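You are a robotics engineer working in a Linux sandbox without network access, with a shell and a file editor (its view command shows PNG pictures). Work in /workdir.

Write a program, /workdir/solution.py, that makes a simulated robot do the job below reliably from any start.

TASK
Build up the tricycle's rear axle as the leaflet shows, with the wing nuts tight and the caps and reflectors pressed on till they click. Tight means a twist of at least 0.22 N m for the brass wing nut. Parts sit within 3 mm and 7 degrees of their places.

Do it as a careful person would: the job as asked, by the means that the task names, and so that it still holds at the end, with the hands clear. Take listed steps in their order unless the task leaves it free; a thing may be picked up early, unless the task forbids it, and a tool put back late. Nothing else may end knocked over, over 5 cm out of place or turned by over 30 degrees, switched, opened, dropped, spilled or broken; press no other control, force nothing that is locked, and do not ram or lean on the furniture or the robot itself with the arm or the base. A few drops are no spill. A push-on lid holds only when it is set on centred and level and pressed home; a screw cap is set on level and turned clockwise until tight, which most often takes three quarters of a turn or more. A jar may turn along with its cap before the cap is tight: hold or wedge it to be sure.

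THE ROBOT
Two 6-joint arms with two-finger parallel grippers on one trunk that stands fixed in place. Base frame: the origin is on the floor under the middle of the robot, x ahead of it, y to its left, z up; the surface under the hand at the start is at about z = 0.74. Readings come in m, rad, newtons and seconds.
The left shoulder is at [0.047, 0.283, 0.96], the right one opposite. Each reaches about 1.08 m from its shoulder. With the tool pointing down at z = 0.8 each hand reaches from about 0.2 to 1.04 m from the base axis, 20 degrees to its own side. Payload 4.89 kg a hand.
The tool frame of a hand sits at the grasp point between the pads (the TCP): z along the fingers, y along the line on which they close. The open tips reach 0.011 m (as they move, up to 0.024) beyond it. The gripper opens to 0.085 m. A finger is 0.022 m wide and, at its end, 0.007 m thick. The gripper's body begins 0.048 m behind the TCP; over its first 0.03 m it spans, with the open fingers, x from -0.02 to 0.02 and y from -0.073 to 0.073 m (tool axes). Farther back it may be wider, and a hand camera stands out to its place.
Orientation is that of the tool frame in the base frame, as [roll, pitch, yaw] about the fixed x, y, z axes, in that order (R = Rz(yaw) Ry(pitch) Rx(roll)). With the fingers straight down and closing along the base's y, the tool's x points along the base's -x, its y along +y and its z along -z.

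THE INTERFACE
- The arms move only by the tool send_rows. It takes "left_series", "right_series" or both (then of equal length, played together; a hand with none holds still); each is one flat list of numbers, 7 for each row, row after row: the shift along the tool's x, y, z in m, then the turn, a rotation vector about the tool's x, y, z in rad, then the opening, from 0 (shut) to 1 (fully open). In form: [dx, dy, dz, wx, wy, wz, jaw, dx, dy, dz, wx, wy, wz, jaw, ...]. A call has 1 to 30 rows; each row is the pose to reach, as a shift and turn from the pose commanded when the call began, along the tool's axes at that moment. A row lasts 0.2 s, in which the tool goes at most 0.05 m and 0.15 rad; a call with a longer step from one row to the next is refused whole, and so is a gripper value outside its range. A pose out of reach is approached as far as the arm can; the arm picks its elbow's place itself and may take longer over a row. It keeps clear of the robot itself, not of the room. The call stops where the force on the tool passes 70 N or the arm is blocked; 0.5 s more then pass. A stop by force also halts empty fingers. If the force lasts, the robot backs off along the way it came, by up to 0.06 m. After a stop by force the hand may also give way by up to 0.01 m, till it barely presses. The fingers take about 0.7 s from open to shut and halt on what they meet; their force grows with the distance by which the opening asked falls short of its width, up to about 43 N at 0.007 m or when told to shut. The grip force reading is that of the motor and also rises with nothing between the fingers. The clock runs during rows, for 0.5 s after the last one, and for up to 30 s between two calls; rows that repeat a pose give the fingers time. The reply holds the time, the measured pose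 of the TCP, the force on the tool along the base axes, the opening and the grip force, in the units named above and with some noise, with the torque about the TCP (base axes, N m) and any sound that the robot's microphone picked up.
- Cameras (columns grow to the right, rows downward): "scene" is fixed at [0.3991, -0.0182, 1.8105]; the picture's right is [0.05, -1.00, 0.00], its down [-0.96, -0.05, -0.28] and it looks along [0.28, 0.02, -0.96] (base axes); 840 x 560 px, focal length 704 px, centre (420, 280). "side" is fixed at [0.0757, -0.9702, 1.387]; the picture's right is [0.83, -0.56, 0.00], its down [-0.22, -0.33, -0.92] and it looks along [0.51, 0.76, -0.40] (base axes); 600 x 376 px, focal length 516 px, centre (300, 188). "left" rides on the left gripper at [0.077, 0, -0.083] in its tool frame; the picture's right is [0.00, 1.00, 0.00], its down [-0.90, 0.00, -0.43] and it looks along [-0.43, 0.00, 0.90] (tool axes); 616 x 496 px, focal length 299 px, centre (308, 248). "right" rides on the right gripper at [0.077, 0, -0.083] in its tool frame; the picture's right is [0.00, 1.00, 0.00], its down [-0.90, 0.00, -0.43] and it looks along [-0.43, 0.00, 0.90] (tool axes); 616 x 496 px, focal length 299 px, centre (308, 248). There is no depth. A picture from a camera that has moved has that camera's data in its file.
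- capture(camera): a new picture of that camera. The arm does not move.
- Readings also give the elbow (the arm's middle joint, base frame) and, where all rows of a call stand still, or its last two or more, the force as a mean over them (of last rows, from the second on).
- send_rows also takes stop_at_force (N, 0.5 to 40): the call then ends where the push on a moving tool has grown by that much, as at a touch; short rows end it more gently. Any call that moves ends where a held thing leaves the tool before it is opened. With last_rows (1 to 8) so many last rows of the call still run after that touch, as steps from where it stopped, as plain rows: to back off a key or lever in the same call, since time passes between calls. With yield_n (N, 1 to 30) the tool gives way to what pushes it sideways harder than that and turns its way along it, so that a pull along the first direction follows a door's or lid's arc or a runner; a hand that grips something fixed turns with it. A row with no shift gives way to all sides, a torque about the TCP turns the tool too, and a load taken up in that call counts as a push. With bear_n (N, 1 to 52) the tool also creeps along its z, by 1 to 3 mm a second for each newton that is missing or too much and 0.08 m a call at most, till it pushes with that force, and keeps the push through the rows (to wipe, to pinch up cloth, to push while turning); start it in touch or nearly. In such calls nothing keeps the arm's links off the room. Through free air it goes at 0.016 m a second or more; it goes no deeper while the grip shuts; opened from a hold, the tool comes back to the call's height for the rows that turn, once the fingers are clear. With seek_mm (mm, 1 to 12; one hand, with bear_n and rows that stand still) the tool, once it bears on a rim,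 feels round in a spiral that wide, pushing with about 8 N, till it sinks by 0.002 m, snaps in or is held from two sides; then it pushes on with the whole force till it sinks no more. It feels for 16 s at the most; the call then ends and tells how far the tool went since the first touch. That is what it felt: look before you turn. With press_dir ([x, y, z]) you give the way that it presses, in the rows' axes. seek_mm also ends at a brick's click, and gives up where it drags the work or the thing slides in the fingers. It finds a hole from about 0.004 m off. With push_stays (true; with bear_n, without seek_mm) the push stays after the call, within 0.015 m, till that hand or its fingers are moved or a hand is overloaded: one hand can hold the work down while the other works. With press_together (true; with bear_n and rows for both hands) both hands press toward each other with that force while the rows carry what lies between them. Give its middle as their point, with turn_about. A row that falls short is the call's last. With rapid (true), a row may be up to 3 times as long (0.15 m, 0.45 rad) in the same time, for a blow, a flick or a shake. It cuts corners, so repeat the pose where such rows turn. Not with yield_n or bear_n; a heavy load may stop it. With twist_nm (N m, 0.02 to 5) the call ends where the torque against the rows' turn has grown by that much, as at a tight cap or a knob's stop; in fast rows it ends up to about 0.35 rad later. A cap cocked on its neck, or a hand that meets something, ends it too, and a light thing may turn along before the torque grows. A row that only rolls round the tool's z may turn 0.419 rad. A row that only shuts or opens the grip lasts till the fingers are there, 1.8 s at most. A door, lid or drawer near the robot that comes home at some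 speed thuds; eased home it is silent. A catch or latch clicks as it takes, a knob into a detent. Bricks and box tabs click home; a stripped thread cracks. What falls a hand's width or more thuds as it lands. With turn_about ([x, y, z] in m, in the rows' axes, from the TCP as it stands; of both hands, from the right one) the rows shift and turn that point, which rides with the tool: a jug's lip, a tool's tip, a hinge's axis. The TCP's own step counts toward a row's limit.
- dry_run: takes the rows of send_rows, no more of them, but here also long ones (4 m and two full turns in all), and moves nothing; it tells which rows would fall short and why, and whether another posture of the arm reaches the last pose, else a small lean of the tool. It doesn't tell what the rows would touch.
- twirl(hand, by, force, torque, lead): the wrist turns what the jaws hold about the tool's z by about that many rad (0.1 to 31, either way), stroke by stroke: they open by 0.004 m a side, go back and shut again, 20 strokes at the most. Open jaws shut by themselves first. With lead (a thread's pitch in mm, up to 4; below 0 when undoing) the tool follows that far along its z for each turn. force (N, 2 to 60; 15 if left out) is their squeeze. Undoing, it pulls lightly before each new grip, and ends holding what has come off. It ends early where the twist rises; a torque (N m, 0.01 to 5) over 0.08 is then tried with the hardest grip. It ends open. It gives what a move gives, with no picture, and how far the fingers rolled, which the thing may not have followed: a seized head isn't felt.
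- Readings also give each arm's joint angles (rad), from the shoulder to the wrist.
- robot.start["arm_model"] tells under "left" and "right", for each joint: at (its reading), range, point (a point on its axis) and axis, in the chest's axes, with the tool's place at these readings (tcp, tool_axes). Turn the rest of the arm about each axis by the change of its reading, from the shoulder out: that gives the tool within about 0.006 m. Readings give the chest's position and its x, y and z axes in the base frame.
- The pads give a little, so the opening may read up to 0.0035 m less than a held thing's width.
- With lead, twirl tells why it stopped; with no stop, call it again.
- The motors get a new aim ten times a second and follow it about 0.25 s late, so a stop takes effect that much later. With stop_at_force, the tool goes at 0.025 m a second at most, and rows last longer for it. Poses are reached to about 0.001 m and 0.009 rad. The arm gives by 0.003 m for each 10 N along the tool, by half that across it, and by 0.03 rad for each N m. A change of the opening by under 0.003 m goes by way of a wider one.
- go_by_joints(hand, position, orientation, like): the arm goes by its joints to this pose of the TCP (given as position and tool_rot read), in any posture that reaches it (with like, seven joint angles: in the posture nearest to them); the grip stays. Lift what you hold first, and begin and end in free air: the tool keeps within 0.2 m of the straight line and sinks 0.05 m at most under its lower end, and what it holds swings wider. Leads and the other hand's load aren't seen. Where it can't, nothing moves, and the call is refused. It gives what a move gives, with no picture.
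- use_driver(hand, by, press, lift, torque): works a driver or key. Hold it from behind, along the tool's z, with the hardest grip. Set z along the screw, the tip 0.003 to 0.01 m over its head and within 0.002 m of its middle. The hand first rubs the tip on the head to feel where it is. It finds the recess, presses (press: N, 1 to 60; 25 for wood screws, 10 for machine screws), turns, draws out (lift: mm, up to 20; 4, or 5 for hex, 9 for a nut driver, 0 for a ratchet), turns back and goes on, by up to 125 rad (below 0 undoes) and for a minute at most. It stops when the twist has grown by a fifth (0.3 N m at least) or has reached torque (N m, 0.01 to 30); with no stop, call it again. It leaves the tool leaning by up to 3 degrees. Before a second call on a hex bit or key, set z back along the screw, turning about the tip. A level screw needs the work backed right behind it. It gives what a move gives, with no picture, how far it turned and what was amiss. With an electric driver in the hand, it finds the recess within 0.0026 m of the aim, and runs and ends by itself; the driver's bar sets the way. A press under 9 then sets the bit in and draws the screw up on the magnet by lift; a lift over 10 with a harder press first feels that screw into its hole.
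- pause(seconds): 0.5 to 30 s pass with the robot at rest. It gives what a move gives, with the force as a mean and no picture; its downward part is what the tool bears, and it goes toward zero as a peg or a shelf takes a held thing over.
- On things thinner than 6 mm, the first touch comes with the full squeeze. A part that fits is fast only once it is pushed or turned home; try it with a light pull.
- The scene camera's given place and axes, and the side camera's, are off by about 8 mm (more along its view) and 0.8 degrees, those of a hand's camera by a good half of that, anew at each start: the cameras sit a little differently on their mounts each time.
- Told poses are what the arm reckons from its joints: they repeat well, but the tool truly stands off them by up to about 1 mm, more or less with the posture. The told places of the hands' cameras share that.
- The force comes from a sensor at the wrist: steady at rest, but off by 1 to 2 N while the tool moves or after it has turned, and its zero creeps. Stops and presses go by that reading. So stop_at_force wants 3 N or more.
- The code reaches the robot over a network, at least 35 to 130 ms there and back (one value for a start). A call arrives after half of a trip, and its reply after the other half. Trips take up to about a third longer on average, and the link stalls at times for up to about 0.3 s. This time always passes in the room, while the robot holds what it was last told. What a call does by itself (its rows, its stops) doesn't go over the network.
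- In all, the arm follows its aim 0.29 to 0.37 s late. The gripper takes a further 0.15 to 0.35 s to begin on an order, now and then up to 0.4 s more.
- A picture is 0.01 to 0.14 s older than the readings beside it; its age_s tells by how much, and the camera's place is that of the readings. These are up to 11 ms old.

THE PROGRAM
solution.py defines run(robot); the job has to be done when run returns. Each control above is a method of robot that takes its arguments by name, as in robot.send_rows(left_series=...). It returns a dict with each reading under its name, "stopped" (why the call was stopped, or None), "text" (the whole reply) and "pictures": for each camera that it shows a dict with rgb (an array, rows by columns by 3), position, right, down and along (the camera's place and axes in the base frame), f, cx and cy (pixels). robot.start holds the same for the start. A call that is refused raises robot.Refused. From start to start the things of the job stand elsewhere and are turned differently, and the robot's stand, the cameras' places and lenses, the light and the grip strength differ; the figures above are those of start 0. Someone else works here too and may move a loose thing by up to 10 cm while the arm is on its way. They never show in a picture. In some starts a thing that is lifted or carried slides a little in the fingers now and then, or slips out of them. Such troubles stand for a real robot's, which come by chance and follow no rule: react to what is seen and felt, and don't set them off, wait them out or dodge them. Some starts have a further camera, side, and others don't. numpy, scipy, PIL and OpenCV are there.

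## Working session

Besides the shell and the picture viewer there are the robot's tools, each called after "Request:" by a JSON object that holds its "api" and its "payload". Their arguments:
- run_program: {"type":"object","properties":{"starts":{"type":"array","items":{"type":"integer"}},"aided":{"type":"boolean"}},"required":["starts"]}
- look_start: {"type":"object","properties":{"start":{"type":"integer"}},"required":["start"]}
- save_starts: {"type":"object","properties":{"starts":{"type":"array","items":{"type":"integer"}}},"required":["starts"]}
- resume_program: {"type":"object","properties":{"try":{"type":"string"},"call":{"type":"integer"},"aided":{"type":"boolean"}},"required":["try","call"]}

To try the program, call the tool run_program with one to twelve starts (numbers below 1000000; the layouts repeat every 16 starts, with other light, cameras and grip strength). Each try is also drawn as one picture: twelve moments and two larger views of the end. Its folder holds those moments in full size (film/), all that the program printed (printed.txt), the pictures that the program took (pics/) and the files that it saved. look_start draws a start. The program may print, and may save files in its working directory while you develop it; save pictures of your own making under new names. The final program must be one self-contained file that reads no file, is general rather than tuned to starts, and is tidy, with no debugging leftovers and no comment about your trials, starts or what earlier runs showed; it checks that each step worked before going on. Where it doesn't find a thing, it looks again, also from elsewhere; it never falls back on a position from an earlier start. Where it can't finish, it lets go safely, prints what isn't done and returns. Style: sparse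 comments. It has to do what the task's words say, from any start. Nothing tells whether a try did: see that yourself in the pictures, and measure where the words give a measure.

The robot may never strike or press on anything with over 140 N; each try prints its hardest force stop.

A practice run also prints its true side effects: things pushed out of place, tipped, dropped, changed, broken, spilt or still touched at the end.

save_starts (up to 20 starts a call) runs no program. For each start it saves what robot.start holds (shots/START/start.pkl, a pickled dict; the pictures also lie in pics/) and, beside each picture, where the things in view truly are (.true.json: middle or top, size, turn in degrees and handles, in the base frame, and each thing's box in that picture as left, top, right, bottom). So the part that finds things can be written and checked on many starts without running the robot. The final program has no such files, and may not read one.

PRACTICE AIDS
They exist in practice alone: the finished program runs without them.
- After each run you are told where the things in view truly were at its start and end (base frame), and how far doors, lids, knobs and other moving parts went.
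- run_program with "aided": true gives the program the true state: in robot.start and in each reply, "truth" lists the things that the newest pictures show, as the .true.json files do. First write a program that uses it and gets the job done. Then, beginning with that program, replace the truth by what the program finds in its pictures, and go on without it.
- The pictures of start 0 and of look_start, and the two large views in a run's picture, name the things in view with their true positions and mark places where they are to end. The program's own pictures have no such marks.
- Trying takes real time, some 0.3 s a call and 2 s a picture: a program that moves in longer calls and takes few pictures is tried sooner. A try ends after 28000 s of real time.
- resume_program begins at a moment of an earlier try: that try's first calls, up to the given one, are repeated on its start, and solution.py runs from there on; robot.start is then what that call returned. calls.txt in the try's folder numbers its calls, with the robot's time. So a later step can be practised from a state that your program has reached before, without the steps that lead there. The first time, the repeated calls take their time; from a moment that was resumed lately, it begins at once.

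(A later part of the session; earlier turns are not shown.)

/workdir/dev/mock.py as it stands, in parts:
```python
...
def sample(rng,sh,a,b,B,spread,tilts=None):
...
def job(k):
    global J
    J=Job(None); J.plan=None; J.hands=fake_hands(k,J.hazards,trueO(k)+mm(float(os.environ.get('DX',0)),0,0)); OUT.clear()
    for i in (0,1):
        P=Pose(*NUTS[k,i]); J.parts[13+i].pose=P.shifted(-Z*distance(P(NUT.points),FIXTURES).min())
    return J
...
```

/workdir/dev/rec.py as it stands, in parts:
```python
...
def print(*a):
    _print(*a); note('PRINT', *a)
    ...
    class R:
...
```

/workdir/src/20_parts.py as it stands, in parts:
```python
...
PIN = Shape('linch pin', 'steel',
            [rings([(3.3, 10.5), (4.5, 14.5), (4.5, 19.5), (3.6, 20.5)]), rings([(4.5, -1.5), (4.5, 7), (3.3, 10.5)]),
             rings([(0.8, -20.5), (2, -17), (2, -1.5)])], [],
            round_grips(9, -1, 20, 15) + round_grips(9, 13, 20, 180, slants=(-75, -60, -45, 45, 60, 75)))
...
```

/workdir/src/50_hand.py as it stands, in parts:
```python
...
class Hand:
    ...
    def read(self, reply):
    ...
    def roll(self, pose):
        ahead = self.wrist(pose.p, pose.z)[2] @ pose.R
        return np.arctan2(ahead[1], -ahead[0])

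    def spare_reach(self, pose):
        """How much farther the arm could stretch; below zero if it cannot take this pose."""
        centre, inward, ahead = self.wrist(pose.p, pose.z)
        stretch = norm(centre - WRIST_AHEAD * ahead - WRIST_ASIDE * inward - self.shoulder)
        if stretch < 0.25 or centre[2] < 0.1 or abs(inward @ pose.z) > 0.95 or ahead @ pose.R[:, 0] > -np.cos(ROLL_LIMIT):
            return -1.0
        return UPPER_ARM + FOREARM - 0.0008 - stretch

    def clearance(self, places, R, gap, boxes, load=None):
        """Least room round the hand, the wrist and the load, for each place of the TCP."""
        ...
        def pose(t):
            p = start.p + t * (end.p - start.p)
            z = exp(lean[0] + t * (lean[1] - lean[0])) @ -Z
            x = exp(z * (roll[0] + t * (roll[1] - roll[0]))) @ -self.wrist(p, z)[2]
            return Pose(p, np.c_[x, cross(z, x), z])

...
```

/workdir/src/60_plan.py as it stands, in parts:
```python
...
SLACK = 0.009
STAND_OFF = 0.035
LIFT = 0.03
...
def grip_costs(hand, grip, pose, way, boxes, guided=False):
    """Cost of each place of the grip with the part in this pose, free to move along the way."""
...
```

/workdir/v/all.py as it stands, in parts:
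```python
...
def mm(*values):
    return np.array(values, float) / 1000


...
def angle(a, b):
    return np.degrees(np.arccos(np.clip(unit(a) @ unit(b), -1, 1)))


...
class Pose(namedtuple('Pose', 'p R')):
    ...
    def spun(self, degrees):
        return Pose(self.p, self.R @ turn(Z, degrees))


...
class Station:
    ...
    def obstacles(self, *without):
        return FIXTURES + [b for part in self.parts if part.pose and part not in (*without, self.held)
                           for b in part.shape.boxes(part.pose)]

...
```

```bash
cd /workdir && cat src/20_parts.py src/50_hand.py; cat dev/mock.py
```

```text
# ---------------------------------------------------------------- the parts
# A part's z is its axis and points the way it would come off the tricycle.

Grip = namedtuple('Grip', 'R places costs width')


def round_grips(width, low, high, best, spins=(0,), slants=range(-180, 180, 15), aside=0, floor=-99):
    """Tool poses that pinch the stretch low..high of the axis, with the fingers slanted to it.

    The pads touch this far aside of the axis along x, and the fingertips stay above the floor.
    """
    width, lines = width / 1000, lattice((-aside, aside), (0,), np.linspace(low, high, 9)) / 1000
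    tip, grips = tip_reach(width), []
    middles = lattice((-10, -8, -4, 0, 4, 8, 10), (0,), (2, -0.3, -2.5, -3.5, -4.5, -8)) / 1000 + tip * Z
    for spin, slant in itertools.product(spins, slants):
        R = turn(Z, spin) @ tool(0, slant)
        places = lines.mean(0) - middles @ R.T
        on_pad = (lines - places[:, None]) @ R
        inside = np.minimum(0.011 - abs(on_pad[..., 0]), tip - on_pad[..., 2])
        hold = np.sqrt(np.clip((inside - min(0.001, (high - low) / 8000)) / 0.003, 0, 1)).reshape(-1, 2, 9).mean(2).min(1)
        costs = 5 * (1 - hold) + 30 * abs(middles[:, 0]) + (spin % 90 > 0)
        if best is not None:
            costs += min(abs(slant - best), 15 + abs(slant + best)) / 40
        fine = (hold > min(0.4, (high - low) / 20)) & (places[:, 2] + (fingers(PAD, width) @ R[2]).min() > floor / 1000)
        if fine.any():
            grips.append(Grip(R, places[fine], costs[fine], width))
    return grips


def flat_grips(width, *depths):
    """Tool poses that pinch the end faces, with the fingertips this far short of the axis."""
    middles = np.outer(mm(*depths) + tip_reach(width / 1000), Z)
    return [Grip(R, -middles @ R.T, 0.3 * np.arange(len(depths)), width / 1000)
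            for R in (turn(X, 90), turn(X, 90) @ turn(Z, 180))]


def spread(grips, xs):
    """The same grips at several places along the part's x."""
    return [grip._replace(places=grip.places + x * X, costs=grip.costs + 25 * abs(x)) for grip in grips for x in xs]


def wing(side):
    outline = ((7.5, 3), (19, 7.2), (20.4, 9.4), (20.4, 19.3), (18.8, 21.9), (15.5, 22.4), (12.3, 20.8), (6.5, 10.7))
    return np.array([(side * r, y, z) for r, z in outline for y in (-2, 2)]) / 1000


class Shape:
    """pieces: convex point sets; rims: (radius, z) of the circles on its end faces, in mm;
    spins: the turns about z that leave it the same; bore: radius of the hole through it."""

    def __init__(self, name, colour, pieces, rims, grips, spins=range(0, 360, 15), reversible=False, bore=0, cells=None):
        self.name, self.colour, self.pieces, self.grips = name, colour, pieces, grips
        self.spins, self.reversible, self.cells = spins, reversible, cells or pieces
        self.rims = [rings([rim]) for rim in rims]
        self.bore = [rings([rim]) for rim in rims if rim[0] == bore]
        self.points, self.cloud = np.vstack(pieces), np.vstack(self.cells)
        self.middle = (self.points.min(0) + self.points.max(0)) / 2
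        self.radius = norm(self.points - self.middle, axis=1).max()

    def boxes(self, pose):
        return [np.array([cell.min(0), cell.max(0)]) for cell in map(pose, self.cells)]


TYRE = rings([(56, -11), (64, -11), (69, -8), (71.5, -3), (71.5, 3), (69, 8), (64, 11), (56, 11)], 48)
HUB = rings([(12, -19), (12, 19)])
SPACER = Shape('spacer', 'black', [rings([(8.5, -12), (8.5, 12)])], lattice((5.7, 8.5), (-12, 12)),
               round_grips(17, -12, 12, -90) + flat_grips(24, -7, -3, 0), reversible=True)
WASHER = Shape('washer', 'brass', [rings([(14, -1.25), (14, 1.25)])], lattice((5.85,), (-1.25, 1.25)),
               round_grips(28, -1.2, 1.2, -75) + flat_grips(2.5, -3, 3, 7), reversible=True, bore=5.85)
WHEEL = Shape('wheel', 'wheel', [TYRE, HUB], [*lattice((5.7, 12), (-19, 19)), (56, -11), (56, 11)],
              flat_grips(22, 51) + round_grips(24, 10, 19, 0, slants=range(-45, 46, 15), floor=6), reversible=True,
              cells=[HUB, rings([(52, -4), (52, 4)])]
              + [TYRE.reshape(-1, 48, 3)[:, [k - 4, k - 2, k]].reshape(-1, 3) for k in range(0, 48, 4)])
PIN = Shape('linch pin', 'steel',
            [rings([(3.3, 10.5), (4.5, 14.5), (4.5, 19.5), (3.6, 20.5)]), rings([(4.5, -1.5), (4.5, 7), (3.3, 10.5)]),
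             rings([(0.8, -20.5), (2, -17), (2, -1.5)])], [],
            round_grips(9, -1, 20, 15) + round_grips(9, 13, 20, 180, slants=(-75, -60, -45, 45, 60, 75)))
CAP = Shape('cap', 'cream', [rings([(13, -9.5), (13, 4.5), (11.5, 7.5), (7, 9.5)])], [(5.7, -9.5), (13, -9.5)],
            round_grips(26, -9, 6, -75) + flat_grips(19, -8, -4))
TREAD = Shape('tread', 'black', [lattice((-78, 78), (-28, 28), (-3, 3)) / 1000], [],
              spread(round_grips(56, -3, 3, 0, slants=range(-45, 46, 15)), mm(0, -30, 30, -60, 60)),
              (0, 180), cells=[lattice((x, x + 26), (-28, 0, 28), (-3, 3)) / 1000 for x in range(-78, 78, 26)])
REFLECTOR = Shape('reflector', 'orange', [rings([(12.5, -5.5), (12.5, 4.5), (11, 5.5)])],
                  [(3.2, -5.5), (12.5, -5.5), (12.3, 4.7)], round_grips(25, -5, 4, -60) + flat_grips(11, -4, 3))
NUT = Shape('wing nut', 'brass', [rings([(8.5, 0), (7.2, 10.7)]), wing(1), wing(-1)],
            [(4, 0), (8.5, 0), (4, 10.7), (7.2, 10.7)],
            round_grips(17, 0, 10.5, None, (-20, 0, 20), np.arange(-60, 61, 7.5))
            + round_grips(40.8, 9.5, 19.5, None, (72, 90, 108), np.arange(-180, 180, 7.5), aside=15), (0, 180), bore=4)


class Part:
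    """A part, the place it is kept in, its place on the tricycle, and how far it slides on to get there."""

    def __init__(self, shape, side, store, home, run):
        self.shape, self.store, self.home, self.run = shape, store, home, run / 1000
        self.name = {1: 'left ', 0: '', -1: 'right '}[side] + shape.name
        self.pose, self.done, self.doubted = store, False, False
        self.failures, self.pushes, self.stops = [], [], []

    def sits(self, pose):
        """Whether it is far enough on in this pose to stay there by itself."""
        offset, length = (~self.home)(pose.p), np.ptp(self.shape.points[:, 2])
        reach = self.run + 0.001 if self.shape is NUT else max(0.004, self.run - 0.75 * length - 0.003)
        return norm(offset[:2]) < 0.006 and -0.008 < offset[2] < reach


def leaflet():
    def on_axle(shape, sides, store, y, run):
        return [Part(shape, s, facing(mm(*store) * [1, s, 1], s * Y), facing(mm(-3, s * y, 100), s * Y), run) for s in sides]

    return [
        *on_axle(SPACER, (-1, 1), (-157, 40, 17.2), 97, 90),
        *on_axle(WASHER, (1, -1), (-157, 90, 22.5), 110.5, 66),
        *on_axle(WHEEL, (-1, 1), (50, 350, 79.3), 131, 63),
        *on_axle(WASHER, (1, -1), (-157, 130, 22.5), 151.3, 25),
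        *[Part(PIN, s, facing(mm(-100, 50 * s - 325, 32), Z), facing(mm(-3, s * 158, 106.5), Z), 19) for s in (-1, 1)],
        *on_axle(CAP, (1, -1), (-157, 179.5, 21.5), 173, 11.5),
        Part(TREAD, 0, facing(mm(-140, 325, 24), Z).spun(90), facing(mm(-3, 0, 121), Z).spun(90), 13.4),
        *[Part(NUT, s, None, facing(mm(-3, s * 58, 124), Z), 7.4) for s in (1, -1)],
        *[Part(REFLECTOR, s, facing(mm(-158, 55 * s - 325, 21), -X), facing(mm(-65, s * 48, 102), -X), 5.5) for s in (-1, 1)]]


# ---------------------------------------------------------------- one arm

SIDES = ('left', 1), ('right', -1)
CAMERA = mm(77, 0, -83)
UPPER_ARM, FOREARM, WRIST_ASIDE, WRIST_AHEAD, HAND_LENGTH = 0.425, 0.392, 0.134, 0.1, 0.242
ROLL_LIMIT = np.radians(168)
HEIGHTS = mm(0, 70, *range(100, 251, 10), 270, 300, 330, 360)
GIVE = mm(0.15, 0.15, 0.3)


class Hand:
    """pose is the tool's pose as read, aim the pose that it was last told to take."""

    def __init__(self, robot, reply, name, side, frame, obstacles):
        self.robot, self.name, self.side, self.obstacles = robot, name, side, obstacles
        self.seat, self.gain = np.zeros(6), 1.0
        self.load, self.held_gap = None, 0.0
        self.reply, self.heard = reply, []
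        self.set_frame(frame)
        self.opening = min(self.gap, OPEN)

    def set_frame(self, frame):
        start = self.robot.start
        self.frame, self.to_bench = frame, ~Pose(frame[:3], exp(Z * frame[3]))
        self.shoulder = self.to_bench(np.add(start['chest position'], start['arm_model'][self.name]['point'][0]))
        self.read(self.reply)
        self.aim, self.free_moves = self.pose, 1

    def read(self, reply):
        def reading(key):
            return np.array(reply[f'{self.name}_{key}'])

        self.reply, self.stopped = reply, reply['stopped']
        self.pose = self.to_bench @ Pose(reading('position'), Rotation.from_euler('xyz', reading('tool_rot')).as_matrix())
        self.force = self.to_bench.R @ reading('contact_force')
        self.torque = self.to_bench.R @ reading('wrist_torque')
        self.gap = float(reading('finger_gap'))
        self.heard += re.findall('snap|pop', ' '.join(re.findall('^heard.*', reply['text'], re.M)))

    def look(self):
        view = View(self.robot.capture(camera=self.name)['pictures'][self.name], self.frame, self.seat, self.gain)
        view.no_finger = view.mask([finger for points in (PAD, np.vstack([PAD[PAD[:, 2] < -0.012], KNUCKLE]))
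                                    for finger in np.split(self.pose(fingers(points, self.gap)), 2)], 0.001)
        return view

    # -- what the arm can do

    def wrist(self, p, pointing):
        """The wrist's centre, the normal of the arm's plane and the axis of the middle wrist joint."""
        centre = p - HAND_LENGTH * pointing
        x, y, _ = centre - self.shoulder
        heading = np.arctan2(y, x) + self.side * np.arcsin(min(1, WRIST_ASIDE / np.hypot(x, y)))
        inward = self.side * np.array([np.sin(heading), -np.cos(heading), 0])
        return centre, inward, -self.side * unit(cross(pointing, inward))

    def roll(self, pose):
        ahead = self.wrist(pose.p, pose.z)[2] @ pose.R
        return np.arctan2(ahead[1], -ahead[0])

    def spare_reach(self, pose):
        """How much farther the arm could stretch; below zero if it cannot take this pose."""
        centre, inward, ahead = self.wrist(pose.p, pose.z)
        stretch = norm(centre - WRIST_AHEAD * ahead - WRIST_ASIDE * inward - self.shoulder)
        if stretch < 0.25 or centre[2] < 0.1 or abs(inward @ pose.z) > 0.95 or ahead @ pose.R[:, 0] > -np.cos(ROLL_LIMIT):
            return -1.0
        return UPPER_ARM + FOREARM - 0.0008 - stretch

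    def clearance(self, places, R, gap, boxes, load=None):
        """Least room round the hand, the wrist and the load, for each place of the TCP."""
        places = np.atleast_2d(places)
        centre, inward, ahead = self.wrist(places[0], R[:, 2])
        root = centre - WRIST_AHEAD * ahead - WRIST_ASIDE * inward
        links = np.vstack([centre + np.outer([0, -0.05, -0.11], ahead), root + np.outer([0.07, -0.01], inward),
                           root + np.outer([0.07, 0.14], unit(self.shoulder - root))])
        groups = [(fingers(PAD, gap), 0), (fingers(KNUCKLE, gap), 0.002), (BODY, 0.005), ((links - places[0]) @ R, 0.06)]
        if load is not None:
            groups.append((load, 0))
        return np.min([distance(np.vstack(places[:, None] + points @ R.T), boxes).reshape(len(places), -1).min(1) - margin
                       for points, margin in groups], 0)

    def within_reach(self, pose):
        """The pose, drawn in toward the shoulder as far as need be."""
        inward = unit((self.shoulder - pose.p) * [1, 1, 0])
        steps = (pose.shifted(inward * d) for d in np.arange(0, 0.3, 0.003))
        return next((step for step in steps if self.spare_reach(step) > 0), pose)

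    def leg(self, start, end):
        """Poses along a straight line, a row apart, with the wrist rolling the way it is free to."""
        lean = [swing(-Z, start.z), swing(-Z, end.z)]
        roll = [self.roll(start), self.roll(end)]

        def pose(t):
            p = start.p + t * (end.p - start.p)
            z = exp(lean[0] + t * (lean[1] - lean[0])) @ -Z
            x = exp(z * (roll[0] + t * (roll[1] - roll[0]))) @ -self.wrist(p, z)[2]
            return Pose(p, np.c_[x, cross(z, x), z])

        ts = np.linspace(0, 1, 25)
        coarse = [pose(t) for t in ts]
        stride = 0.045 if self.load is None else 0.02
        steps = [max(norm(b.p - a.p) / stride, norm(log(a.R.T @ b.R)) / 0.13, 1e-6) for a, b in zip(coarse, coarse[1:])]
        along = np.r_[0, np.cumsum(steps)]
        return [pose(t) for t in np.interp(np.linspace(0, along[-1], int(along[-1]) + 2)[1:], along, ts)]

    def route(self, goal, gap):
        """The lowest way up, across and down that keeps clear of everything."""
        def passable(start, end, need):
            leg = self.leg(start, end)
            if all(self.spare_reach(b) > -0.001 and norm(log(a.R.T @ b.R)) < 0.147
                   and self.clearance(np.linspace(b.p, a.p, 4)[:3], b.R, gap, boxes, self.load).min() > need
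                   for a, b in zip([start] + leg, leg)):
                return leg + leg[-1:]

        def exits(pose, height, backs, order):
            """Poses at this height that can be got to from this one, with the way between the two."""
            need = min(margin, self.clearance(*pose, gap, boxes, self.load)[0] - 0.002)
            aside = np.sign(pose.p[1]) * Y
            for back in backs:
                for way in (unit((self.shoulder - pose.p) * [1, 1, 0]), -pose.z, aside)[:3 if back else 1]:
                    shift = way * back + Z * max(0, height - pose.p[2] - way[2] * back)
                    stops = [pose] + [pose.shifted(way * back)] * (way is aside)
                    stops += [self.within_reach(pose.shifted(shift))] * bool(shift.any())
                    legs = [passable(a, b, need) for a, b in itertools.pairwise(stops[::order])]
                    if all(legs):
                        yield stops[-1], sum(legs, [])

        boxes, margin = np.array(self.obstacles()), 0.015 if self.load is None else 0.006
        heights = [height for height in HEIGHTS if not 0 < height < min(self.aim.p[2], goal.p[2])]
        for backs, height in itertools.product(((0,), (0, 0.05, 0.12, 0.2)), heights):
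            for (a, up), (b, down) in itertools.product(exits(self.aim, height, backs, 1), exits(goal, height, backs, -1)):
                across = passable(a, b, margin)
                if across:
                    return up + across + down

    # -- moving

    def play(self, poses, openings=None, **options):
        rows = list(zip(poses, openings or [self.opening] * len(poses)))
        while rows:
            batch, rows, start = rows[:30], rows[30:], self.aim
            series = [np.r_[(~start)(pose.p), log(start.R.T @ pose.R), np.clip(opening / OPEN, 0, 1)]
                      for pose, opening in batch]
            try:
                self.read(self.robot.send_rows(**{f'{self.name}_series': np.ravel(series).tolist()}, **options))
            except self.robot.Refused as refusal:
                raise Retry(f'a move of the {self.name} hand was refused: {refusal}')
            self.aim, self.opening = batch[-1]
            self.follow_aim(start, options)
            if self.load is not None and self.gap < max(self.held_gap - 0.0025, 0.0005):
                raise Moved(f'the part has slipped in the {self.name} hand')
            if self.stopped and not options and (self.load is not None or 'left the tool' not in self.stopped):
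                raise Retry(f'the {self.name} hand was stopped: {self.stopped}')
            if self.stopped:
                break

    def follow_aim(self, start, options):
        """Keeps aim in step with the robot's own, which a stop or a press changes."""
        way, miss = self.aim.p - start.p, ~self.aim @ self.pose
        if 'bear_n' in options:
            pressed = np.array(options['press_dir'])
            depth = max(0, -self.force @ self.aim.R @ pressed) * GIVE[2]
            self.aim, self.free_moves = Pose(self.pose(pressed * depth), self.aim.R), 0
        elif self.stopped and 'stop_at_force' in options and norm(log(miss.R)) < 0.03:
            self.aim = Pose(start.p + unit(way) * (unit(way) @ (self.pose.p - start.p)), self.aim.R)
            self.free_moves = min(self.free_moves, 2)
        elif self.stopped or not options and norm(way) > 0.002 and (norm(miss.p) > 0.003 or norm(log(miss.R)) > 0.03):
            self.aim, self.free_moves = self.pose, 1
        elif not options and norm(way) > 0.002:
            self.free_moves = min(self.free_moves + 1, 6)
            self.aim = self.aim @ Pose(miss.p / self.free_moves, exp(log(miss.R) / max(self.free_moves, 3)))

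    def travel(self, goal, opening=None):
        opening = self.opening if opening is None else opening
        poses = self.route(self.within_reach(goal), opening if self.load is None else self.gap)
        if not poses:
            raise Retry(f'the {self.name} hand has no clear way')
        self.play(poses, [opening] * len(poses))
        if norm(self.pose.p - poses[-1].p) > 0.008:
            raise Retry(f'the {self.name} arm has fallen short')

    def line(self, goal, step):
        shift, spin = goal.p - self.aim.p, log(self.aim.R.T @ goal.R)
        n = int(max(norm(shift) / step, norm(spin) / 0.13)) + 1
        return [Pose(self.aim.p + shift * k / n, self.aim.R @ exp(spin * k / n)) for k in range(1, n + 1)]

    def move(self, goal, step=0.02):
        self.play(self.line(goal, step) + [goal])

    def shift(self, way, step=0.02):
        self.move(self.aim.shifted(way), step)

    def push(self, way, step, force):
        """Shifts the tool until it meets this force; tells whether it did."""
        self.play(self.line(self.aim.shifted(way), step), stop_at_force=force)
        return bool(self.stopped)

    def press(self, direction, force, poses=None, **options):
        """Bears on in this direction, then lets up; gives the pose reached."""
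        self.play(poses or [self.aim] * 10, bear_n=force, press_dir=(direction @ self.aim.R).tolist(), **options)
        reached = self.pose
        self.play(self.line(Pose(reached.p - direction * force * 3e-5, self.aim.R), 0.005))
        return reached

    def set_opening(self, opening):
        self.play([self.aim] * 2, [opening] * 2)

    def park(self):
        spot = Pose(mm(-260, self.side * 490, 280), tool(-self.side * 60, 10))
        if norm(self.pose.p - spot.p) > 0.02:
            self.travel(spot)

    # -- looking

    def viewpoints(self, target, nearest, boxes):
        """Poses from which the camera sees the target, with the way from the target to the camera."""
        found, sight, hazards = [], unit(np.array([-0.3, 0, 1])), self.obstacles()
        around = target + lattice((-0.012, 0.012), (-0.012, 0.012), (0.004,))
        for yaw, tilt in itertools.product(range(-150, 181, 30), (-15, 0, 15, 30, 45, 60)):
            R = tool(yaw, tilt)
            for away in nearest + np.array([0, 0.05, 0.12, 0.2]):
                pose = Pose(target - R @ (CAMERA + sight * away), R)
                if self.spare_reach(pose) > 0.005 and self.clearance(*pose, OPEN, hazards)[0] > 0.025:
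                    covered = hidden(pose(CAMERA), around, boxes).mean()
                    found.append((pose, pose(CAMERA) - target, 200 * away + 100 * covered + 0.2 * abs(tilt)))
                    break
        return found

    def calibrate(self):
        s, views, spots = self.side, [], []
        stations = [((-110, 300), 0, 25, 0.27), ((-110, 260), 85, 15, 0.23), ((-130, 260), 0, -25, 0.22),
                    ((-60, 150), -45, 25, 0.25), ((-130, 220), -95, 15, 0.2),
                    ((-130, 290), 40, 0, 0.2), ((-130, 290), -50, -15, 0.2), ((-140, 240), 0, 35, 0.2)]
        for (x, y), yaw, tilt, away in stations:
            R = tool(s * yaw, tilt)
            pose = Pose(mm(x, s * y, 10) - R @ (CAMERA + np.array([-0.43, 0, 0.9]) * away), R)
            for _ in range(20):
                if self.spare_reach(pose) < 0.01:
                    pose = pose.shifted(-0.015 * X)
                elif self.clearance(*pose, OPEN, self.obstacles())[0] < 0.03:
                    pose = pose.shifted(0.015 * Z)
            self.travel(pose, OPEN)
            view = self.look()
            if not views:
                self.gain = view.gain = view.wood_gain()
            views.append(view)
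            spots.append(find_screws(view))
            if len(views) >= 5:
                frame, seat, hits = fit_screws(views, spots, self.frame, self.seat)
                if (hits >= 3).sum() >= 5:
                    self.seat = seat
                    self.set_frame(frame)
                    return views
        raise GiveUp(f'the {self.name} camera does not find the screws of the fixtures')
exec(open('/workdir/dev/lib.py').read())
# planning-only stand-in for the robot: mock.py N what...   (what: part index, or n for nominal nuts, m for moved nuts)
NUTS=pickle.load(open('/workdir/v/nuts.pkl','rb')); OUT=[]
TILTS={'spacer':(90,90,90,0),'washer':(0,0,90),'wheel':(0,9),'linch pin':(90,),'cap':(0,180,90,90),'tread':(0,),'wing nut':(0,0,0,0,120,90),'reflector':(0,90,180)}
def sample(rng,sh,a,b,B,spread,tilts=None):
    while 1:
        c=a+(b-a)*rng.uniform(0,1)+np.r_[rng.normal(0,spread,2),0]
        tilt=rng.choice(tilts or TILTS[sh.name]); R=turn(Z,rng.uniform(0,360) if rng.random()<.6 or sh is NUT else rng.normal(0,10))@turn(X,tilt)
        lv=[q[1,2] for q in B if (q[0,:2]<c[:2]).all() and (c[:2]<q[1,:2]).all() and q[1,2]<.012]
        if not lv: continue
        P=resting(sh,np.r_[c[:2],max(lv)],R); H=[q for q in B if q[1,2]>max(lv)+.0005]
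        pts=np.vstack([sh.cloud,sh.cloud*.5+sh.middle*.5]); ok=lambda P:distance(P(pts),H).min()>0
        if not ok(P): continue
        if tilt==90 and sh not in (PIN,NUT) and rng.random()<.3:
            for _ in range(100):
                Q=P.shifted(.001*cross(P.z,Z)*np.sign(cross(P.z,Z)[0]))
                if not ok(Q) or distance(Q(sh.points),B).min()>.0005: break
                P=Q
        return P
def note(*a):
    if a[0]=='plan': OUT.append(f"{a[2].hand.name[0]}{a[2].cost:.0f}"+('' if norm(a[2].end.p[[0,2]]-[-.02,.11])<.06 else f"({a[2].end.p[0]*1e3:.0f},{a[2].end.p[1]*1e3:.0f})"))
    if a[0]=='push' and 'ONLY' in os.environ: sys.stdout.write(str(a[2:])+'\n')
    if a[0]=='push': OUT.append('D' if a[-1] else 'P')
def print_(s): OUT.append('!'+s.split(': ')[-1][-14:].replace(' ','_'))
def play(h,poses,openings=None,**o):
    h.aim=h.pose=poses[-1]; h.opening=openings[-1] if openings else h.opening; h.stopped=None; h.heard=['snap']
    h.gap=h.opening or (J.plan.width if J.plan else 0)
    if 'twist_nm' in o or sys._getframe(2).f_code.co_name=='start_thread' and 'stop_at_force' in o: h.stopped='x'; h.aim=h.pose=h.aim.shifted(-.004*Z*('twist_nm' not in o))
    h.torque=Z*(h.opening<.03)
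    if min(h.spare_reach(p) for p in poses)<-.002: OUT.append('!reach:'+sys._getframe(2).f_code.co_name)
Hand.play=play
Job.sight=lambda s,h,part,pose,shifts=0: pose
def find(s,part,guess=None,views=()):
    if guess:
        if OUT[-1:] in (['P'],['D']):
            R=np.eye(3) if part.shape is WASHER else guess.R; c=guess(part.shape.middle)
            guess=resting(part.shape,np.r_[c[:2],max([q[1,2] for q in FIXTURES if (q[0,:2]<c[:2]).all() and (c[:2]<q[1,:2]).all() and q[1,2]<.012]+[0])],R)
        part.pose=guess
Job.find=find; Job.get_bearings=lambda s: []
def job(k):
    global J
    J=Job(None); J.plan=None; J.hands=fake_hands(k,J.hazards,trueO(k)+mm(float(os.environ.get('DX',0)),0,0)); OUT.clear()
    for i in (0,1):
        P=Pose(*NUTS[k,i]); J.parts[13+i].pose=P.shifted(-Z*distance(P(NUT.points),FIXTURES).min())
    return J
def attempt(f):
    global print
    import builtins; print=print_; t=time.time()
    try: f()
    except (GiveUp,Retry) as e: OUT.append('FAIL:'+str(e)[-12:].replace(' ','_'))
    print=builtins.print
    return ' '.join(OUT)+(f' [{time.time()-t:.0f}s]' if time.time()-t>60 else '')
def where(P): return f"{P.p[0]*1e3:.0f},{P.p[1]*1e3:.0f}/{angle(P.z,Z):.0f}"
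def nuts_only(J):
    m=J.mount
    def mount(p):
        if p.shape is NUT: return m(p)
        if p.shape is not REFLECTOR: p.pose=p.home
        if p is J.parts[0]: OUT.append('|'); [h.park() for h in J.hands]
        return True
    J.mount=mount; J.run()
if __name__=='__main__':
  N=int(sys.argv[1])
  for w in sys.argv[2:]:
    good=[]
    for n in map(int,os.environ['ONLY'].split()) if 'ONLY' in os.environ else range(N):
        rng=np.random.default_rng([n,sum(map(ord,w))]); k=int(rng.integers(16))
        if w[0] in 'nmr':
            if w[0]=='n': k=2*n+int(w[1])
            J=job(k)
            if w[0]=='m':
                p=J.parts[13+n%2]; p.pose=sample(rng,NUT,p.pose.p,p.pose.p,J.obstacles(p),.05,(int(angle(p.pose.z,Z)),))
            if w[0]=='r':
                for p in J.parts[13:15]: p.pose=None
                for p in J.parts[13:15]:
                    while 1:
                        c=mm(rng.uniform(-215,180),rng.uniform(-460,-110),0)
                        if distance(c+.02*Z,[b for b in J.obstacles(p) if b[1,2]>.0125])[0]>.02: break
                    p.pose=sample(rng,NUT,c,c,J.obstacles(p),.01)
            at=f"{k}:{where(J.parts[13].pose)};{where(J.parts[14].pose)}"; r=attempt(lambda: nuts_only(J))
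        else:
            J=job(k); i=int(w); p=J.parts[i]
            for q in J.parts[:i]: q.pose=q.home
            for q,y in zip(J.parts[max(i,13):15],(-252,252)):
                if q.pose.p[1]>-.225: q.pose=Pose(mm(-30,y,0),np.eye(3))
            p.pose=sample(rng,p.shape,p.pose.p,p.home(Z*(p.run+.014)),J.obstacles(p),.03+p.shape.radius/2)
            at=f"{k}:{where(p.pose)}"; r=attempt(lambda: J.persist(J.mount,p))
        if '!' in r or 'FAIL' in r or '[' in r or w[0]=='n': print(f' {w}#{n}',at,r[:170],flush=True)
        else: good.append(re.sub(r'\([^)]*\) ','>',r).replace(' ',''))
    print(w,' '.join(good),flush=True)
```

```bash
cd /workdir && cat > dev/k9.py <<'EOF'
import sys
sys.argv=['x']
src=open('/workdir/dev/mock.py').read().split("if __name__")[0]
exec(src)
def case(w,n):
    rng=np.random.default_rng([n,sum(map(ord,w))]); k=int(rng.integers(16))
    J=job(k); i=int(w); p=J.parts[i]
    for q in J.parts[:i]: q.pose=q.home
    for q,y in zip(J.parts[max(i,13):15],(-252,252)):
        if q.pose.p[1]>-.225: q.pose=Pose(mm(-30,y,0),np.eye(3))
    p.pose=sample(rng,p.shape,p.pose.p,p.home(Z*(p.run+.014)),J.obstacles(p),.03+p.shape.radius/2)
    return J,p,k
if __name__=='__main__':
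  for w,n in (('8',1),('8',3),('9',0)):
    J,p,k=case(w,n); B=np.array(J.obstacles(p))
    print(w,n,k,p.pose.p*1e3,p.pose.z, p.pose(PIN.points)[:,2].min()*1e3)
    for h in J.hands:
        ok=[]
        for gi,g in enumerate(PIN.grips):
            c=min(grip_costs(h,g,p.pose.spun(a),LIFT*Z,B).min() for a in PIN.spins)
            e=min(grip_costs(h,g,p.home.spun(a),p.home.z*(p.run+.008),B,True).min() for a in PIN.spins)
            s=min(grip_costs(h,g,p.store.spun(a),LIFT*Z,B).min() for a in PIN.spins)
            ok.append(f"{angle(g.R[:,2],-Z):.0f}:{c:.1f}/{e:.1f}/{s:.1f}")
        print(h.name,' '.join(ok))
EOF
python dev/k9.py
```

```text
8 1 14 [-136.74 -388.37   12.5 ] [-0.32 -0.95  0.  ] 8.0
left 180:inf/inf/inf 165:inf/inf/inf 150:inf/inf/inf 135:inf/inf/inf 120:inf/inf/inf 105:inf/inf/inf 90:inf/inf/inf 75:inf/inf/inf 60:inf/inf/1.5 45:inf/inf/0.8 30:inf/inf/0.4 15:inf/inf/0.9 0:inf/inf/inf 15:inf/inf/0.8 30:inf/inf/0.4 45:inf/inf/0.8 60:inf/inf/1.5 75:inf/inf/inf 90:inf/inf/inf 105:inf/inf/inf 120:inf/inf/inf 135:inf/inf/inf 150:inf/inf/inf 165:inf/inf/inf 75:inf/inf/inf 60:inf/inf/1.4 45:inf/inf/0.8 45:inf/inf/0.8 60:inf/inf/1.4 75:inf/inf/inf
right 180:inf/inf/inf 165:inf/inf/inf 150:inf/inf/inf 135:inf/inf/inf 120:inf/inf/inf 105:inf/inf/inf 90:inf/inf/inf 75:inf/4.4/2.3 60:inf/1.7/1.4 45:inf/0.9/0.8 30:inf/0.5/0.4 15:inf/0.4/0.1 0:inf/inf/0.0 15:inf/0.4/0.1 30:inf/0.5/0.4 45:inf/0.9/0.8 60:inf/1.7/1.4 75:inf/4.4/inf 90:inf/inf/inf 105:inf/inf/inf 120:inf/inf/inf 135:inf/inf/inf 150:inf/inf/inf 165:inf/inf/inf 75:inf/2.3/2.3 60:inf/1.5/1.4 45:inf/0.8/0.8 45:inf/0.8/0.8 60:inf/1.5/1.4 75:inf/2.3/inf
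8 3 7 [ -39.41 -207.86    4.5 ] [0.97 0.25 0.  ] 0.0
left 180:inf/inf/inf 165:inf/inf/inf 150:inf/inf/inf 135:inf/inf/inf 120:inf/inf/inf 105:inf/inf/inf 90:inf/inf/inf 75:inf/inf/inf 60:inf/inf/1.5 45:inf/inf/0.8 30:inf/inf/0.5 15:inf/inf/1.0 0:inf/inf/inf 15:inf/inf/0.9 30:inf/inf/0.4 45:inf/inf/0.8 60:inf/inf/1.5 75:inf/inf/inf 90:inf/inf/inf 105:inf/inf/inf 120:inf/inf/inf 135:inf/inf/inf 150:inf/inf/inf 165:inf/inf/inf 75:inf/inf/inf 60:inf/inf/1.4 45:inf/inf/0.8 45:inf/inf/0.8 60:inf/inf/1.5 75:inf/inf/inf
right 180:inf/inf/inf 165:inf/inf/inf 150:inf/inf/inf 135:inf/inf/inf 120:inf/inf/inf 105:inf/inf/inf 90:inf/5.1/inf 75:inf/4.2/2.3 60:inf/1.7/1.4 45:inf/0.9/0.8 30:inf/0.5/0.4 15:inf/0.4/0.1 0:inf/inf/0.0 15:inf/0.4/0.1 30:inf/0.5/0.4 45:inf/0.9/0.8 60:inf/1.7/1.4 75:inf/4.2/inf 90:inf/inf/inf 105:inf/inf/inf 120:inf/inf/inf 135:inf/inf/inf 150:inf/inf/inf 165:inf/inf/inf 75:inf/2.3/2.3 60:inf/1.5/1.4 45:inf/0.8/0.8 45:inf/0.8/0.8 60:inf/1.5/1.4 75:inf/2.3/inf
9 0 8 [-85.2  136.67   4.5 ] [ 0.09 -1.    0.  ] 0.0
left 180:inf/inf/inf 165:inf/inf/inf 150:inf/inf/inf 135:inf/inf/inf 120:inf/inf/inf 105:inf/inf/inf 90:inf/5.1/inf 75:inf/2.5/inf 60:inf/1.7/1.4 45:inf/0.9/0.8 30:inf/0.5/0.4 15:inf/0.4/0.1 0:inf/inf/0.5 15:inf/0.4/0.1 30:inf/0.5/0.4 45:inf/0.9/0.8 60:inf/1.7/1.4 75:inf/2.5/inf 90:inf/inf/inf 105:inf/inf/inf 120:inf/inf/inf 135:inf/inf/inf 150:inf/inf/inf 165:inf/inf/inf 75:inf/2.3/inf 60:inf/1.5/1.4 45:inf/0.8/0.8 45:inf/0.8/0.8 60:inf/1.5/1.4 75:inf/2.3/inf
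right 180:inf/inf/inf 165:inf/inf/inf 150:inf/inf/inf 135:inf/inf/inf 120:inf/inf/inf 105:inf/inf/inf 90:inf/inf/inf 75:inf/inf/2.3 60:inf/inf/1.4 45:inf/inf/0.8 30:inf/inf/0.4 15:inf/inf/0.1 0:inf/inf/0.0 15:inf/inf/0.1 30:inf/inf/0.4 45:inf/inf/0.8 60:inf/inf/1.4 75:inf/inf/inf 90:inf/inf/inf 105:inf/inf/inf 120:inf/inf/inf 135:inf/inf/inf 150:inf/inf/inf 165:inf/inf/inf 75:inf/inf/2.3 60:inf/inf/1.4 45:inf/inf/0.8 45:inf/inf/0.8 60:inf/inf/1.4 75:inf/inf/inf
```

```bash
cd /workdir && cat > dev/k10.py <<'EOF'
exec(open('/workdir/dev/k9.py').read().split("if __name__=='__main__':\n  for")[0])
J,p,k=case('8',3); B=np.array(J.obstacles(p)); h=J.hands[1]
for g in PIN.grips:
    if abs(angle(g.R[:,2],-Z)-90)<16:
        for a in PIN.spins:
            pose=p.pose.spun(a); R=pose.R@g.R
            if R[2,2]<-.95:
                pl=pose(g.places); gap=g.width+SLACK
                path=pl.mean(0)+np.array([LIFT*Z,.6*LIFT*Z,-STAND_OFF*R[:,2],-.6*STAND_OFF*R[:,2]])
                print(a,round(angle(R[:,2],-Z)),'roll',round(np.degrees(h.roll(Pose(pl[0],R)))),[round(h.spare_reach(Pose(q,R)),3) for q in path],h.clearance(path,R,gap,B), sorted(set((pl[:,2]*1e3).round(1)))[:6], grip_costs(h,g,pose,LIFT*Z,B).min())
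EOF
python dev/k10.py; cat src/10_model.py
```

```text
90 15 roll 175 [-1.0, -1.0, -1.0, -1.0] [-0.01 -0.01 -0.01 -0.01] [np.float64(17.7), np.float64(18.2), np.float64(19.3), np.float64(20.3), np.float64(21.1), np.float64(21.3)] inf
75 15 roll -180 [-1.0, -1.0, -1.0, -1.0] [-0.01 -0.02 -0.01 -0.01] [np.float64(20.3), np.float64(23.7), np.float64(24.6), np.float64(25.6)] inf
90 0 roll 175 [-1.0, -1.0, -1.0, -1.0] [-0.01 -0.01 -0.01 -0.01] [np.float64(20.8), np.float64(24.3), np.float64(25.3), np.float64(26.3)] inf
105 15 roll 170 [-1.0, -1.0, -1.0, -1.0] [0.01 0.   0.01 0.01] [np.float64(20.3), np.float64(23.7), np.float64(24.6), np.float64(25.6)] inf
90 15 roll 176 [-1.0, -1.0, -1.0, -1.0] [-0.01 -0.01 -0.01 -0.01] [np.float64(17.7), np.float64(18.2), np.float64(19.3), np.float64(20.3), np.float64(21.1), np.float64(21.3)] inf
270 15 roll -4 [np.float64(0.094), np.float64(0.096), np.float64(0.085), np.float64(0.09)] [-0.01 -0.01 -0.01 -0.01] [np.float64(17.7), np.float64(18.2), np.float64(19.3), np.float64(20.3), np.float64(21.1), np.float64(21.3)] inf
255 15 roll 0 [np.float64(0.161), np.float64(0.162), np.float64(0.159), np.float64(0.161)] [-0.01 -0.02 -0.01 -0.01] [np.float64(20.3), np.float64(23.7), np.float64(24.6), np.float64(25.6)] inf
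270 0 roll -5 [np.float64(0.17), np.float64(0.171), np.float64(0.169), np.float64(0.171)] [-0.01 -0.01 -0.01 -0.01] [np.float64(20.8), np.float64(24.3), np.float64(25.3), np.float64(26.3)] inf
285 15 roll -11 [np.float64(0.173), np.float64(0.174), np.float64(0.173), np.float64(0.174)] [0.01 0.   0.01 0.01] [np.float64(20.3), np.float64(23.7), np.float64(24.6), np.float64(25.6)] inf
270 15 roll -5 [np.float64(0.24), np.float64(0.241), np.float64(0.249), np.float64(0.246)] [-0.01 -0.01 -0.01 -0.01] [np.float64(17.7), np.float64(18.2), np.float64(19.3), np.float64(20.3), np.float64(21.1), np.float64(21.3)] inf
90 15 roll 176 [-1.0, -1.0, -1.0, -1.0] [-0.01 -0.01 -0.01 -0.01] [np.float64(17.7), np.float64(18.2), np.float64(19.3), np.float64(20.3), np.float64(21.1), np.float64(21.3)] inf
270 15 roll -4 [np.float64(0.088), np.float64(0.09), np.float64(0.079), np.float64(0.084)] [-0.01 -0.01 -0.01 -0.01] [np.float64(17.7), np.float64(18.2), np.float64(19.3), np.float64(20.3), np.float64(21.1), np.float64(21.3)] inf
"""Builds up the tricycle's rear axle in the order of the leaflet.

All planning is in the bench frame: its origin is on the bench top under the middle of the
axle stand, x points away from the robot and y runs along the axle. Each hand finds that
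frame, and its own camera's seat, from the screws that hold the fixtures down.
"""
import functools
import itertools
import re
from collections import Counter, namedtuple

import cv2
import numpy as np
from scipy import ndimage
from scipy.optimize import least_squares
from scipy.spatial.transform import Rotation

X, Y, Z = np.eye(3)
DOWN = np.diag([-1.0, 1.0, -1.0])
OPEN = 0.085
norm = np.linalg.norm


class GiveUp(Exception):
    """The job cannot go on."""


class Retry(Exception):
    """This attempt at a part has failed; the part has to be found again."""


class Moved(Retry):
    """The part has moved, through no fault of the grip that was chosen."""


def mm(*values):
    return np.array(values, float) / 1000


def unit(v):
    return v / max(norm(v), 1e-12)


def cross(a, b):
    return np.array([a[1] * b[2] - a[2] * b[1], a[2] * b[0] - a[0] * b[2], a[0] * b[1] - a[1] * b[0]])


def exp(w):
    return cv2.Rodrigues(np.asarray(w, float))[0]


def log(R):
    return Rotation.from_matrix(R).as_rotvec()


def turn(axis, degrees):
    return exp(axis * np.radians(degrees))


def angle(a, b):
    return np.degrees(np.arccos(np.clip(unit(a) @ unit(b), -1, 1)))


def swing(a, b):
    """Rotation vector of the least turn from direction a to direction b."""
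    axis = cross(a, b)
    if norm(axis) < 1e-9:
        axis = cross(a, X if abs(a[0]) < 0.9 else Y)
    return unit(axis) * np.radians(angle(a, b))


def tool(yaw, tilt):
    """Fingers down and turned by yaw, then tipped away from the camera's side by tilt."""
    return turn(Z, yaw) @ turn(Y, -tilt) @ DOWN


class Pose(namedtuple('Pose', 'p R')):
    def __matmul__(self, other):
        return Pose(self.p + self.R @ other.p, self.R @ other.R)

    def __invert__(self):
        return Pose(-self.R.T @ self.p, self.R.T)

    def __call__(self, points):
        return points @ self.R.T + self.p

    @property
    def z(self):
        return self.R[:, 2]

    def shifted(self, shift):
        return Pose(self.p + shift, self.R)

    def spun(self, degrees):
        return Pose(self.p, self.R @ turn(Z, degrees))


def facing(p, z):
    """The pose with this z axis and a level y axis."""
    y = unit(cross(Z, z) if abs(z[2]) < 0.999 else cross(z, X))
    return Pose(p, np.c_[cross(y, z), y, z])


def lattice(*axes):
    return np.array(list(itertools.product(*axes)), float)


def box(x, y, z):
    return mm(sorted(x), sorted(y), sorted(z)).T


def pair(x, y, z):
    return [box(x, y, z), box(x, (-y[0], -y[1]), z)]


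# ---------------------------------------------------------------- the work station

BENCH = box((-224, 290), (-1500, 428), (-45, 0))
SCREWS = np.vstack([
    lattice((-176, -84), (-403, -247), (9,)),
    lattice((-176, -138), (-203, 203), (9,)),
    lattice((-3, 103), (-379, -321, 321, 379), (9,)),
    lattice((-175, -105), (247, 403), (9,)),
    lattice((-58, 58), (-73, 73), (12,))]) / 1000
WOODEN = [
    BENCH,
    box((-183, -131), (-210, 210), (0, 8)),
    box((-183, -77), (-410, -240), (0, 8)),
    box((-182, -98), (240, 410), (0, 8)),
    box((-160, -120), (281, 289), (8, 21)),
    box((-160, -120), (361, 369), (8, 21)),
    box((-109, -91), (-284, -266), (8, 30)),
    box((-109, -91), (-384, -366), (8, 30)),
    box((-167, -149), (-276, -264), (8, 13)),
    box((-167, -149), (-386, -374), (8, 13)),
    *pair((-168, -146), (32, 48), (8, 12)),
    *pair((-166, -148), (84, 96), (8, 13)),
    *pair((-166, -148), (124, 136), (8, 13)),
    *pair((-170, -144), (172, 188), (8, 12)),
    *pair((-10, 110), (315, 385), (0, 8)),
    *pair((12, 88), (329, 371), (8, 32)),
    *pair((2, 98), (339, 361), (8, 20)),
    box((-65, 65), (-80, 80), (0, 11)),
    box((-35, 35), (-55, 55), (11, 90)),
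    box((88, 290), (-215, 215), (0, 82))]
FLOORS = [b for b in WOODEN if b[1, 2] < 0.0115]
DECK = box((-53, 47), (-85, 85), (88, 118))
GREY = [
    # the pegs, studs and axle of the tricycle
    *pair((-65, -53), (42, 54), (96, 108)),
    *pair((-7, 1), (54, 62), (118, 132)),
    box((-8, 2), (-175, 175), (95, 105)),
    # the wall and the leaflet
    box((290, 400), (-1500, 1000), (-45, 1000)),
    *[box((50 + 0.55 * low, 290), (-213, 213), (low, high))
      for low, high in itertools.pairwise([*range(80, 160, 10), *range(160, 361, 25)])],
    # the seat post, saddle and leaflet of the next job
    box((-139, -104), (-638, -480), (0, 5)),
    box((-104, 80), (-575, -545), (0, 5)),
    box((-59, -34), (-573, -548), (0, 85)),
    box((-142, 100), (-1000, -668), (0, 60)),
    *[box((80 + 33 * k, 290), (-1100, -620), (60 * k, 60 + 60 * k)) for k in range(5)]]
FIXTURES = WOODEN + [DECK] + GREY
OFF_BENCH = [box((-400, -224), (-700, 600), (0, 0)), box((-400, 290), (428, 600), (0, 0))]
GREY_BODIES = [lattice(*[np.linspace(low, high, int((high - low) / 0.06) + 2) for low, high in b.T])
               for b in GREY + OFF_BENCH + [screw + box((-4, 4), (-4, 4), (0, 0)) for screw in SCREWS]]


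def distance(points, boxes):
    """Signed distance from each point to the nearest box."""
    points, boxes = np.atleast_2d(points).astype(np.float32), np.asarray(boxes, np.float32)
    near = ((boxes[:, 0] < points.max(0) + 0.09) & (boxes[:, 1] > points.min(0) - 0.09)).all(1)
    if not near.any():
        return np.full(len(points), 0.09)
    d = [np.maximum(boxes[near, 0, i] - points[:, i, None], points[:, i, None] - boxes[near, 1, i])
         for i in range(3)]
    outside = np.sqrt(sum(np.maximum(e, 0) ** 2 for e in d))
    return (outside + np.minimum(np.maximum(np.maximum(d[0], d[1]), d[2]), 0)).min(1)


def hidden(eye, points, boxes):
    """Whether a box stands between the eye and each point."""
    rays, boxes = np.float32(points - eye + 1e-9), np.float32(np.reshape(boxes, (-1, 2, 3)) - eye)
    enter, leave = 0, 1
    for i in range(3):
        a, b = boxes[:, 0, i, None] / rays[:, i], boxes[:, 1, i, None] / rays[:, i]
        enter, leave = np.maximum(enter, np.minimum(a, b)), np.minimum(leave, np.maximum(a, b))
    return (enter < leave).any(0)


# ---------------------------------------------------------------- the gripper's shape

def tip_reach(gap):
    """How far the fingertips stand out beyond the TCP at this opening."""
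    return np.sqrt(0.05715 ** 2 - (gap / 2 - 0.0047) ** 2) - 0.0328


def rings(profile, n=24):
    """Points of a body turned about z, from (radius, z) in mm."""
    t = np.linspace(0, 2 * np.pi, n, endpoint=False)
    return np.vstack([np.c_[r * np.cos(t), r * np.sin(t), np.full(n, z)] for r, z in profile]) / 1000


PAD = lattice((-11, -5.5, 0, 5.5, 11), (0, 7), (0, -5, -10, -16)) / 1000
KNUCKLE = np.vstack([lattice((-11, 0, 11), (0, 12), (-22, -30, -38)),
                     lattice((-14, 0, 14), (0, 15, 30), (-42, -55))]) / 1000
BODY = np.vstack([lattice((-20, 0, 20), (-70, -55, -40, -20, 0, 20, 40, 55, 70), (-62, -80)) / 1000,
                  lattice((-19, 0, 19), (-50, -25, 0, 25, 50), (-48,)) / 1000,
                  lattice((-56, -35), (-18, 0, 18), (-84, -105, -126)) / 1000,
                  lattice((62, 80, 98), (-16, 0, 16), (-81, -98, -115)) / 1000,
                  rings([(40, z) for z in (-100, -125, -150, -175, -200)], 12)])


def fingers(points, gap):
    one = points + [0, gap / 2, tip_reach(gap)]
    return np.vstack([one, one * [1, -1, 1]])
```

```bash
cd /workdir && time ONLY="1 3" python dev/mock.py 12 8 2>&1 | cut -c1-220 | head -40
```

```text
('right', array([-141.51, -388.17,   33.63]), np.float64(5.9999999999999645), array([ -0., -70.,   0.]), np.float64(0.04997563138568816))
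('right', array([-137.18, -458.81,   25.16]), np.float64(0.0), array([ -7.76, -28.98,   0.  ]), np.float64(0.047715452321785694))
('right', array([-144.64, -487.58,   25.16]), np.float64(0.0), array([ 7.76, 28.98,  0.  ]), np.float64(0.05006997032208004))
('right', array([-137.18, -458.81,   25.16]), np.float64(0.0), array([ -7.76, -28.98,   0.  ]), np.float64(0.047715452321785694))
('right', array([-144.64, -487.58,   25.16]), np.float64(0.0), array([ 7.76, 28.98,  0.  ]), np.float64(0.05006997032208004))
('right', array([-137.18, -458.81,   25.16]), np.float64(0.0), array([ -7.76, -28.98,   0.  ]), np.float64(0.047715452321785694))
('right', array([-144.64, -487.58,   25.16]), np.float64(0.0), array([ 7.76, 28.98,  0.  ]), np.float64(0.05006997032208004))
('right', array([-137.18, -458.81,   25.16]), np.float64(0.0), array([ -7.76, -28.98,   0.  ]), np.float64(0.047715452321785694))
('right', array([-144.64, -487.58,   25.16]), np.float64(0.0), array([ 7.76, 28.98,  0.  ]), np.float64(0.05006997032208004))
('right', array([-137.18, -458.81,   25.16]), np.float64(0.0), array([ -7.76, -28.98,   0.  ]), np.float64(0.047715452321785694))
('right', array([-144.64, -487.58,   25.16]), np.float64(0.0), array([ 7.76, 28.98,  0.  ]), np.float64(0.05006997032208004))
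('right', array([-137.18, -458.81,   25.16]), np.float64(0.0), array([ -7.76, -28.98,   0.  ]), np.float64(0.047715452321785694))
('right', array([-144.64, -487.58,   25.16]), np.float64(0.0), array([ 7.76, 28.98,  0.  ]), np.float64(0.05006997032208004))
('right', array([-137.18, -458.81,   25.16]), np.float64(0.0), array([ -7.76, -28.98,   0.  ]), np.float64(0.047715452321785694))
 8#1 14:-137,-388/90 D D D D D D D D D D D D D D FAIL:_14_attempts
('right', array([ -39.06, -202.12,   26.92]), np.float64(11.999999999999988), array([ 40.  , -69.28,   0.  ]), np.float64(0.0498006513970747))
('right', array([  -1.41, -271.71,   25.86]), np.float64(5.9999999999999645), array([ 15.  , -25.98,   0.  ]), np.float64(0.05010791430013948))
('right', array([  15.94, -297.45,   25.89]), np.float64(5.9999999999999645), array([-15.  ,  25.98,   0.  ]), np.float64(0.0498006513970747))
('right', array([  -1.41, -271.71,   25.86]), np.float64(5.9999999999999645), array([ 15.  , -25.98,   0.  ]), np.float64(0.05010791430013947))
('right', array([  15.94, -297.45,   25.89]), np.float64(5.9999999999999645), array([-15.  ,  25.98,   0.  ]), np.float64(0.0498006513970747))
('right', array([  -1.41, -271.71,   25.86]), np.float64(5.9999999999999645), array([ 15.  , -25.98,   0.  ]), np.float64(0.05010791430013947))
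('right', array([  15.94, -297.45,   25.89]), np.float64(5.9999999999999645), array([-15.  ,  25.98,   0.  ]), np.float64(0.04980065139707471))
('right', array([  -1.41, -271.71,   25.86]), np.float64(5.9999999999999645), array([ 15.  , -25.98,   0.  ]), np.float64(0.05010791430013948))
('right', array([  15.94, -297.45,   25.89]), np.float64(5.9999999999999645), array([-15.  ,  25.98,   0.  ]), np.float64(0.0498006513970747))
('right', array([  -1.41, -271.71,   25.86]), np.float64(5.9999999999999645), array([ 15.  , -25.98,   0.  ]), np.float64(0.05010791430013948))
('right', array([  15.94, -297.45,   25.89]), np.float64(5.9999999999999645), array([-15.  ,  25.98,   0.  ]), np.float64(0.0498006513970747))
('right', array([  -1.41, -271.71,   25.86]), np.float64(5.9999999999999645), array([ 15.  , -25.98,   0.  ]), np.float64(0.05010791430013947))
('right', array([  15.94, -297.45,   25.89]), np.float64(5.9999999999999645), array([-15.  ,  25.98,   0.  ]), np.float64(0.0498006513970747))
('right', array([  -1.41, -271.71,   25.86]), np.float64(5.9999999999999645), array([ 15.  , -25.98,   0.  ]), np.float64(0.050107914300139486))
 8#3 7:-39,-208/90 D D D D D D D D D D D D D D FAIL:_14_attempts
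8 
real	0m49.953s
user	0m49.181s
sys	0m0.087s
```

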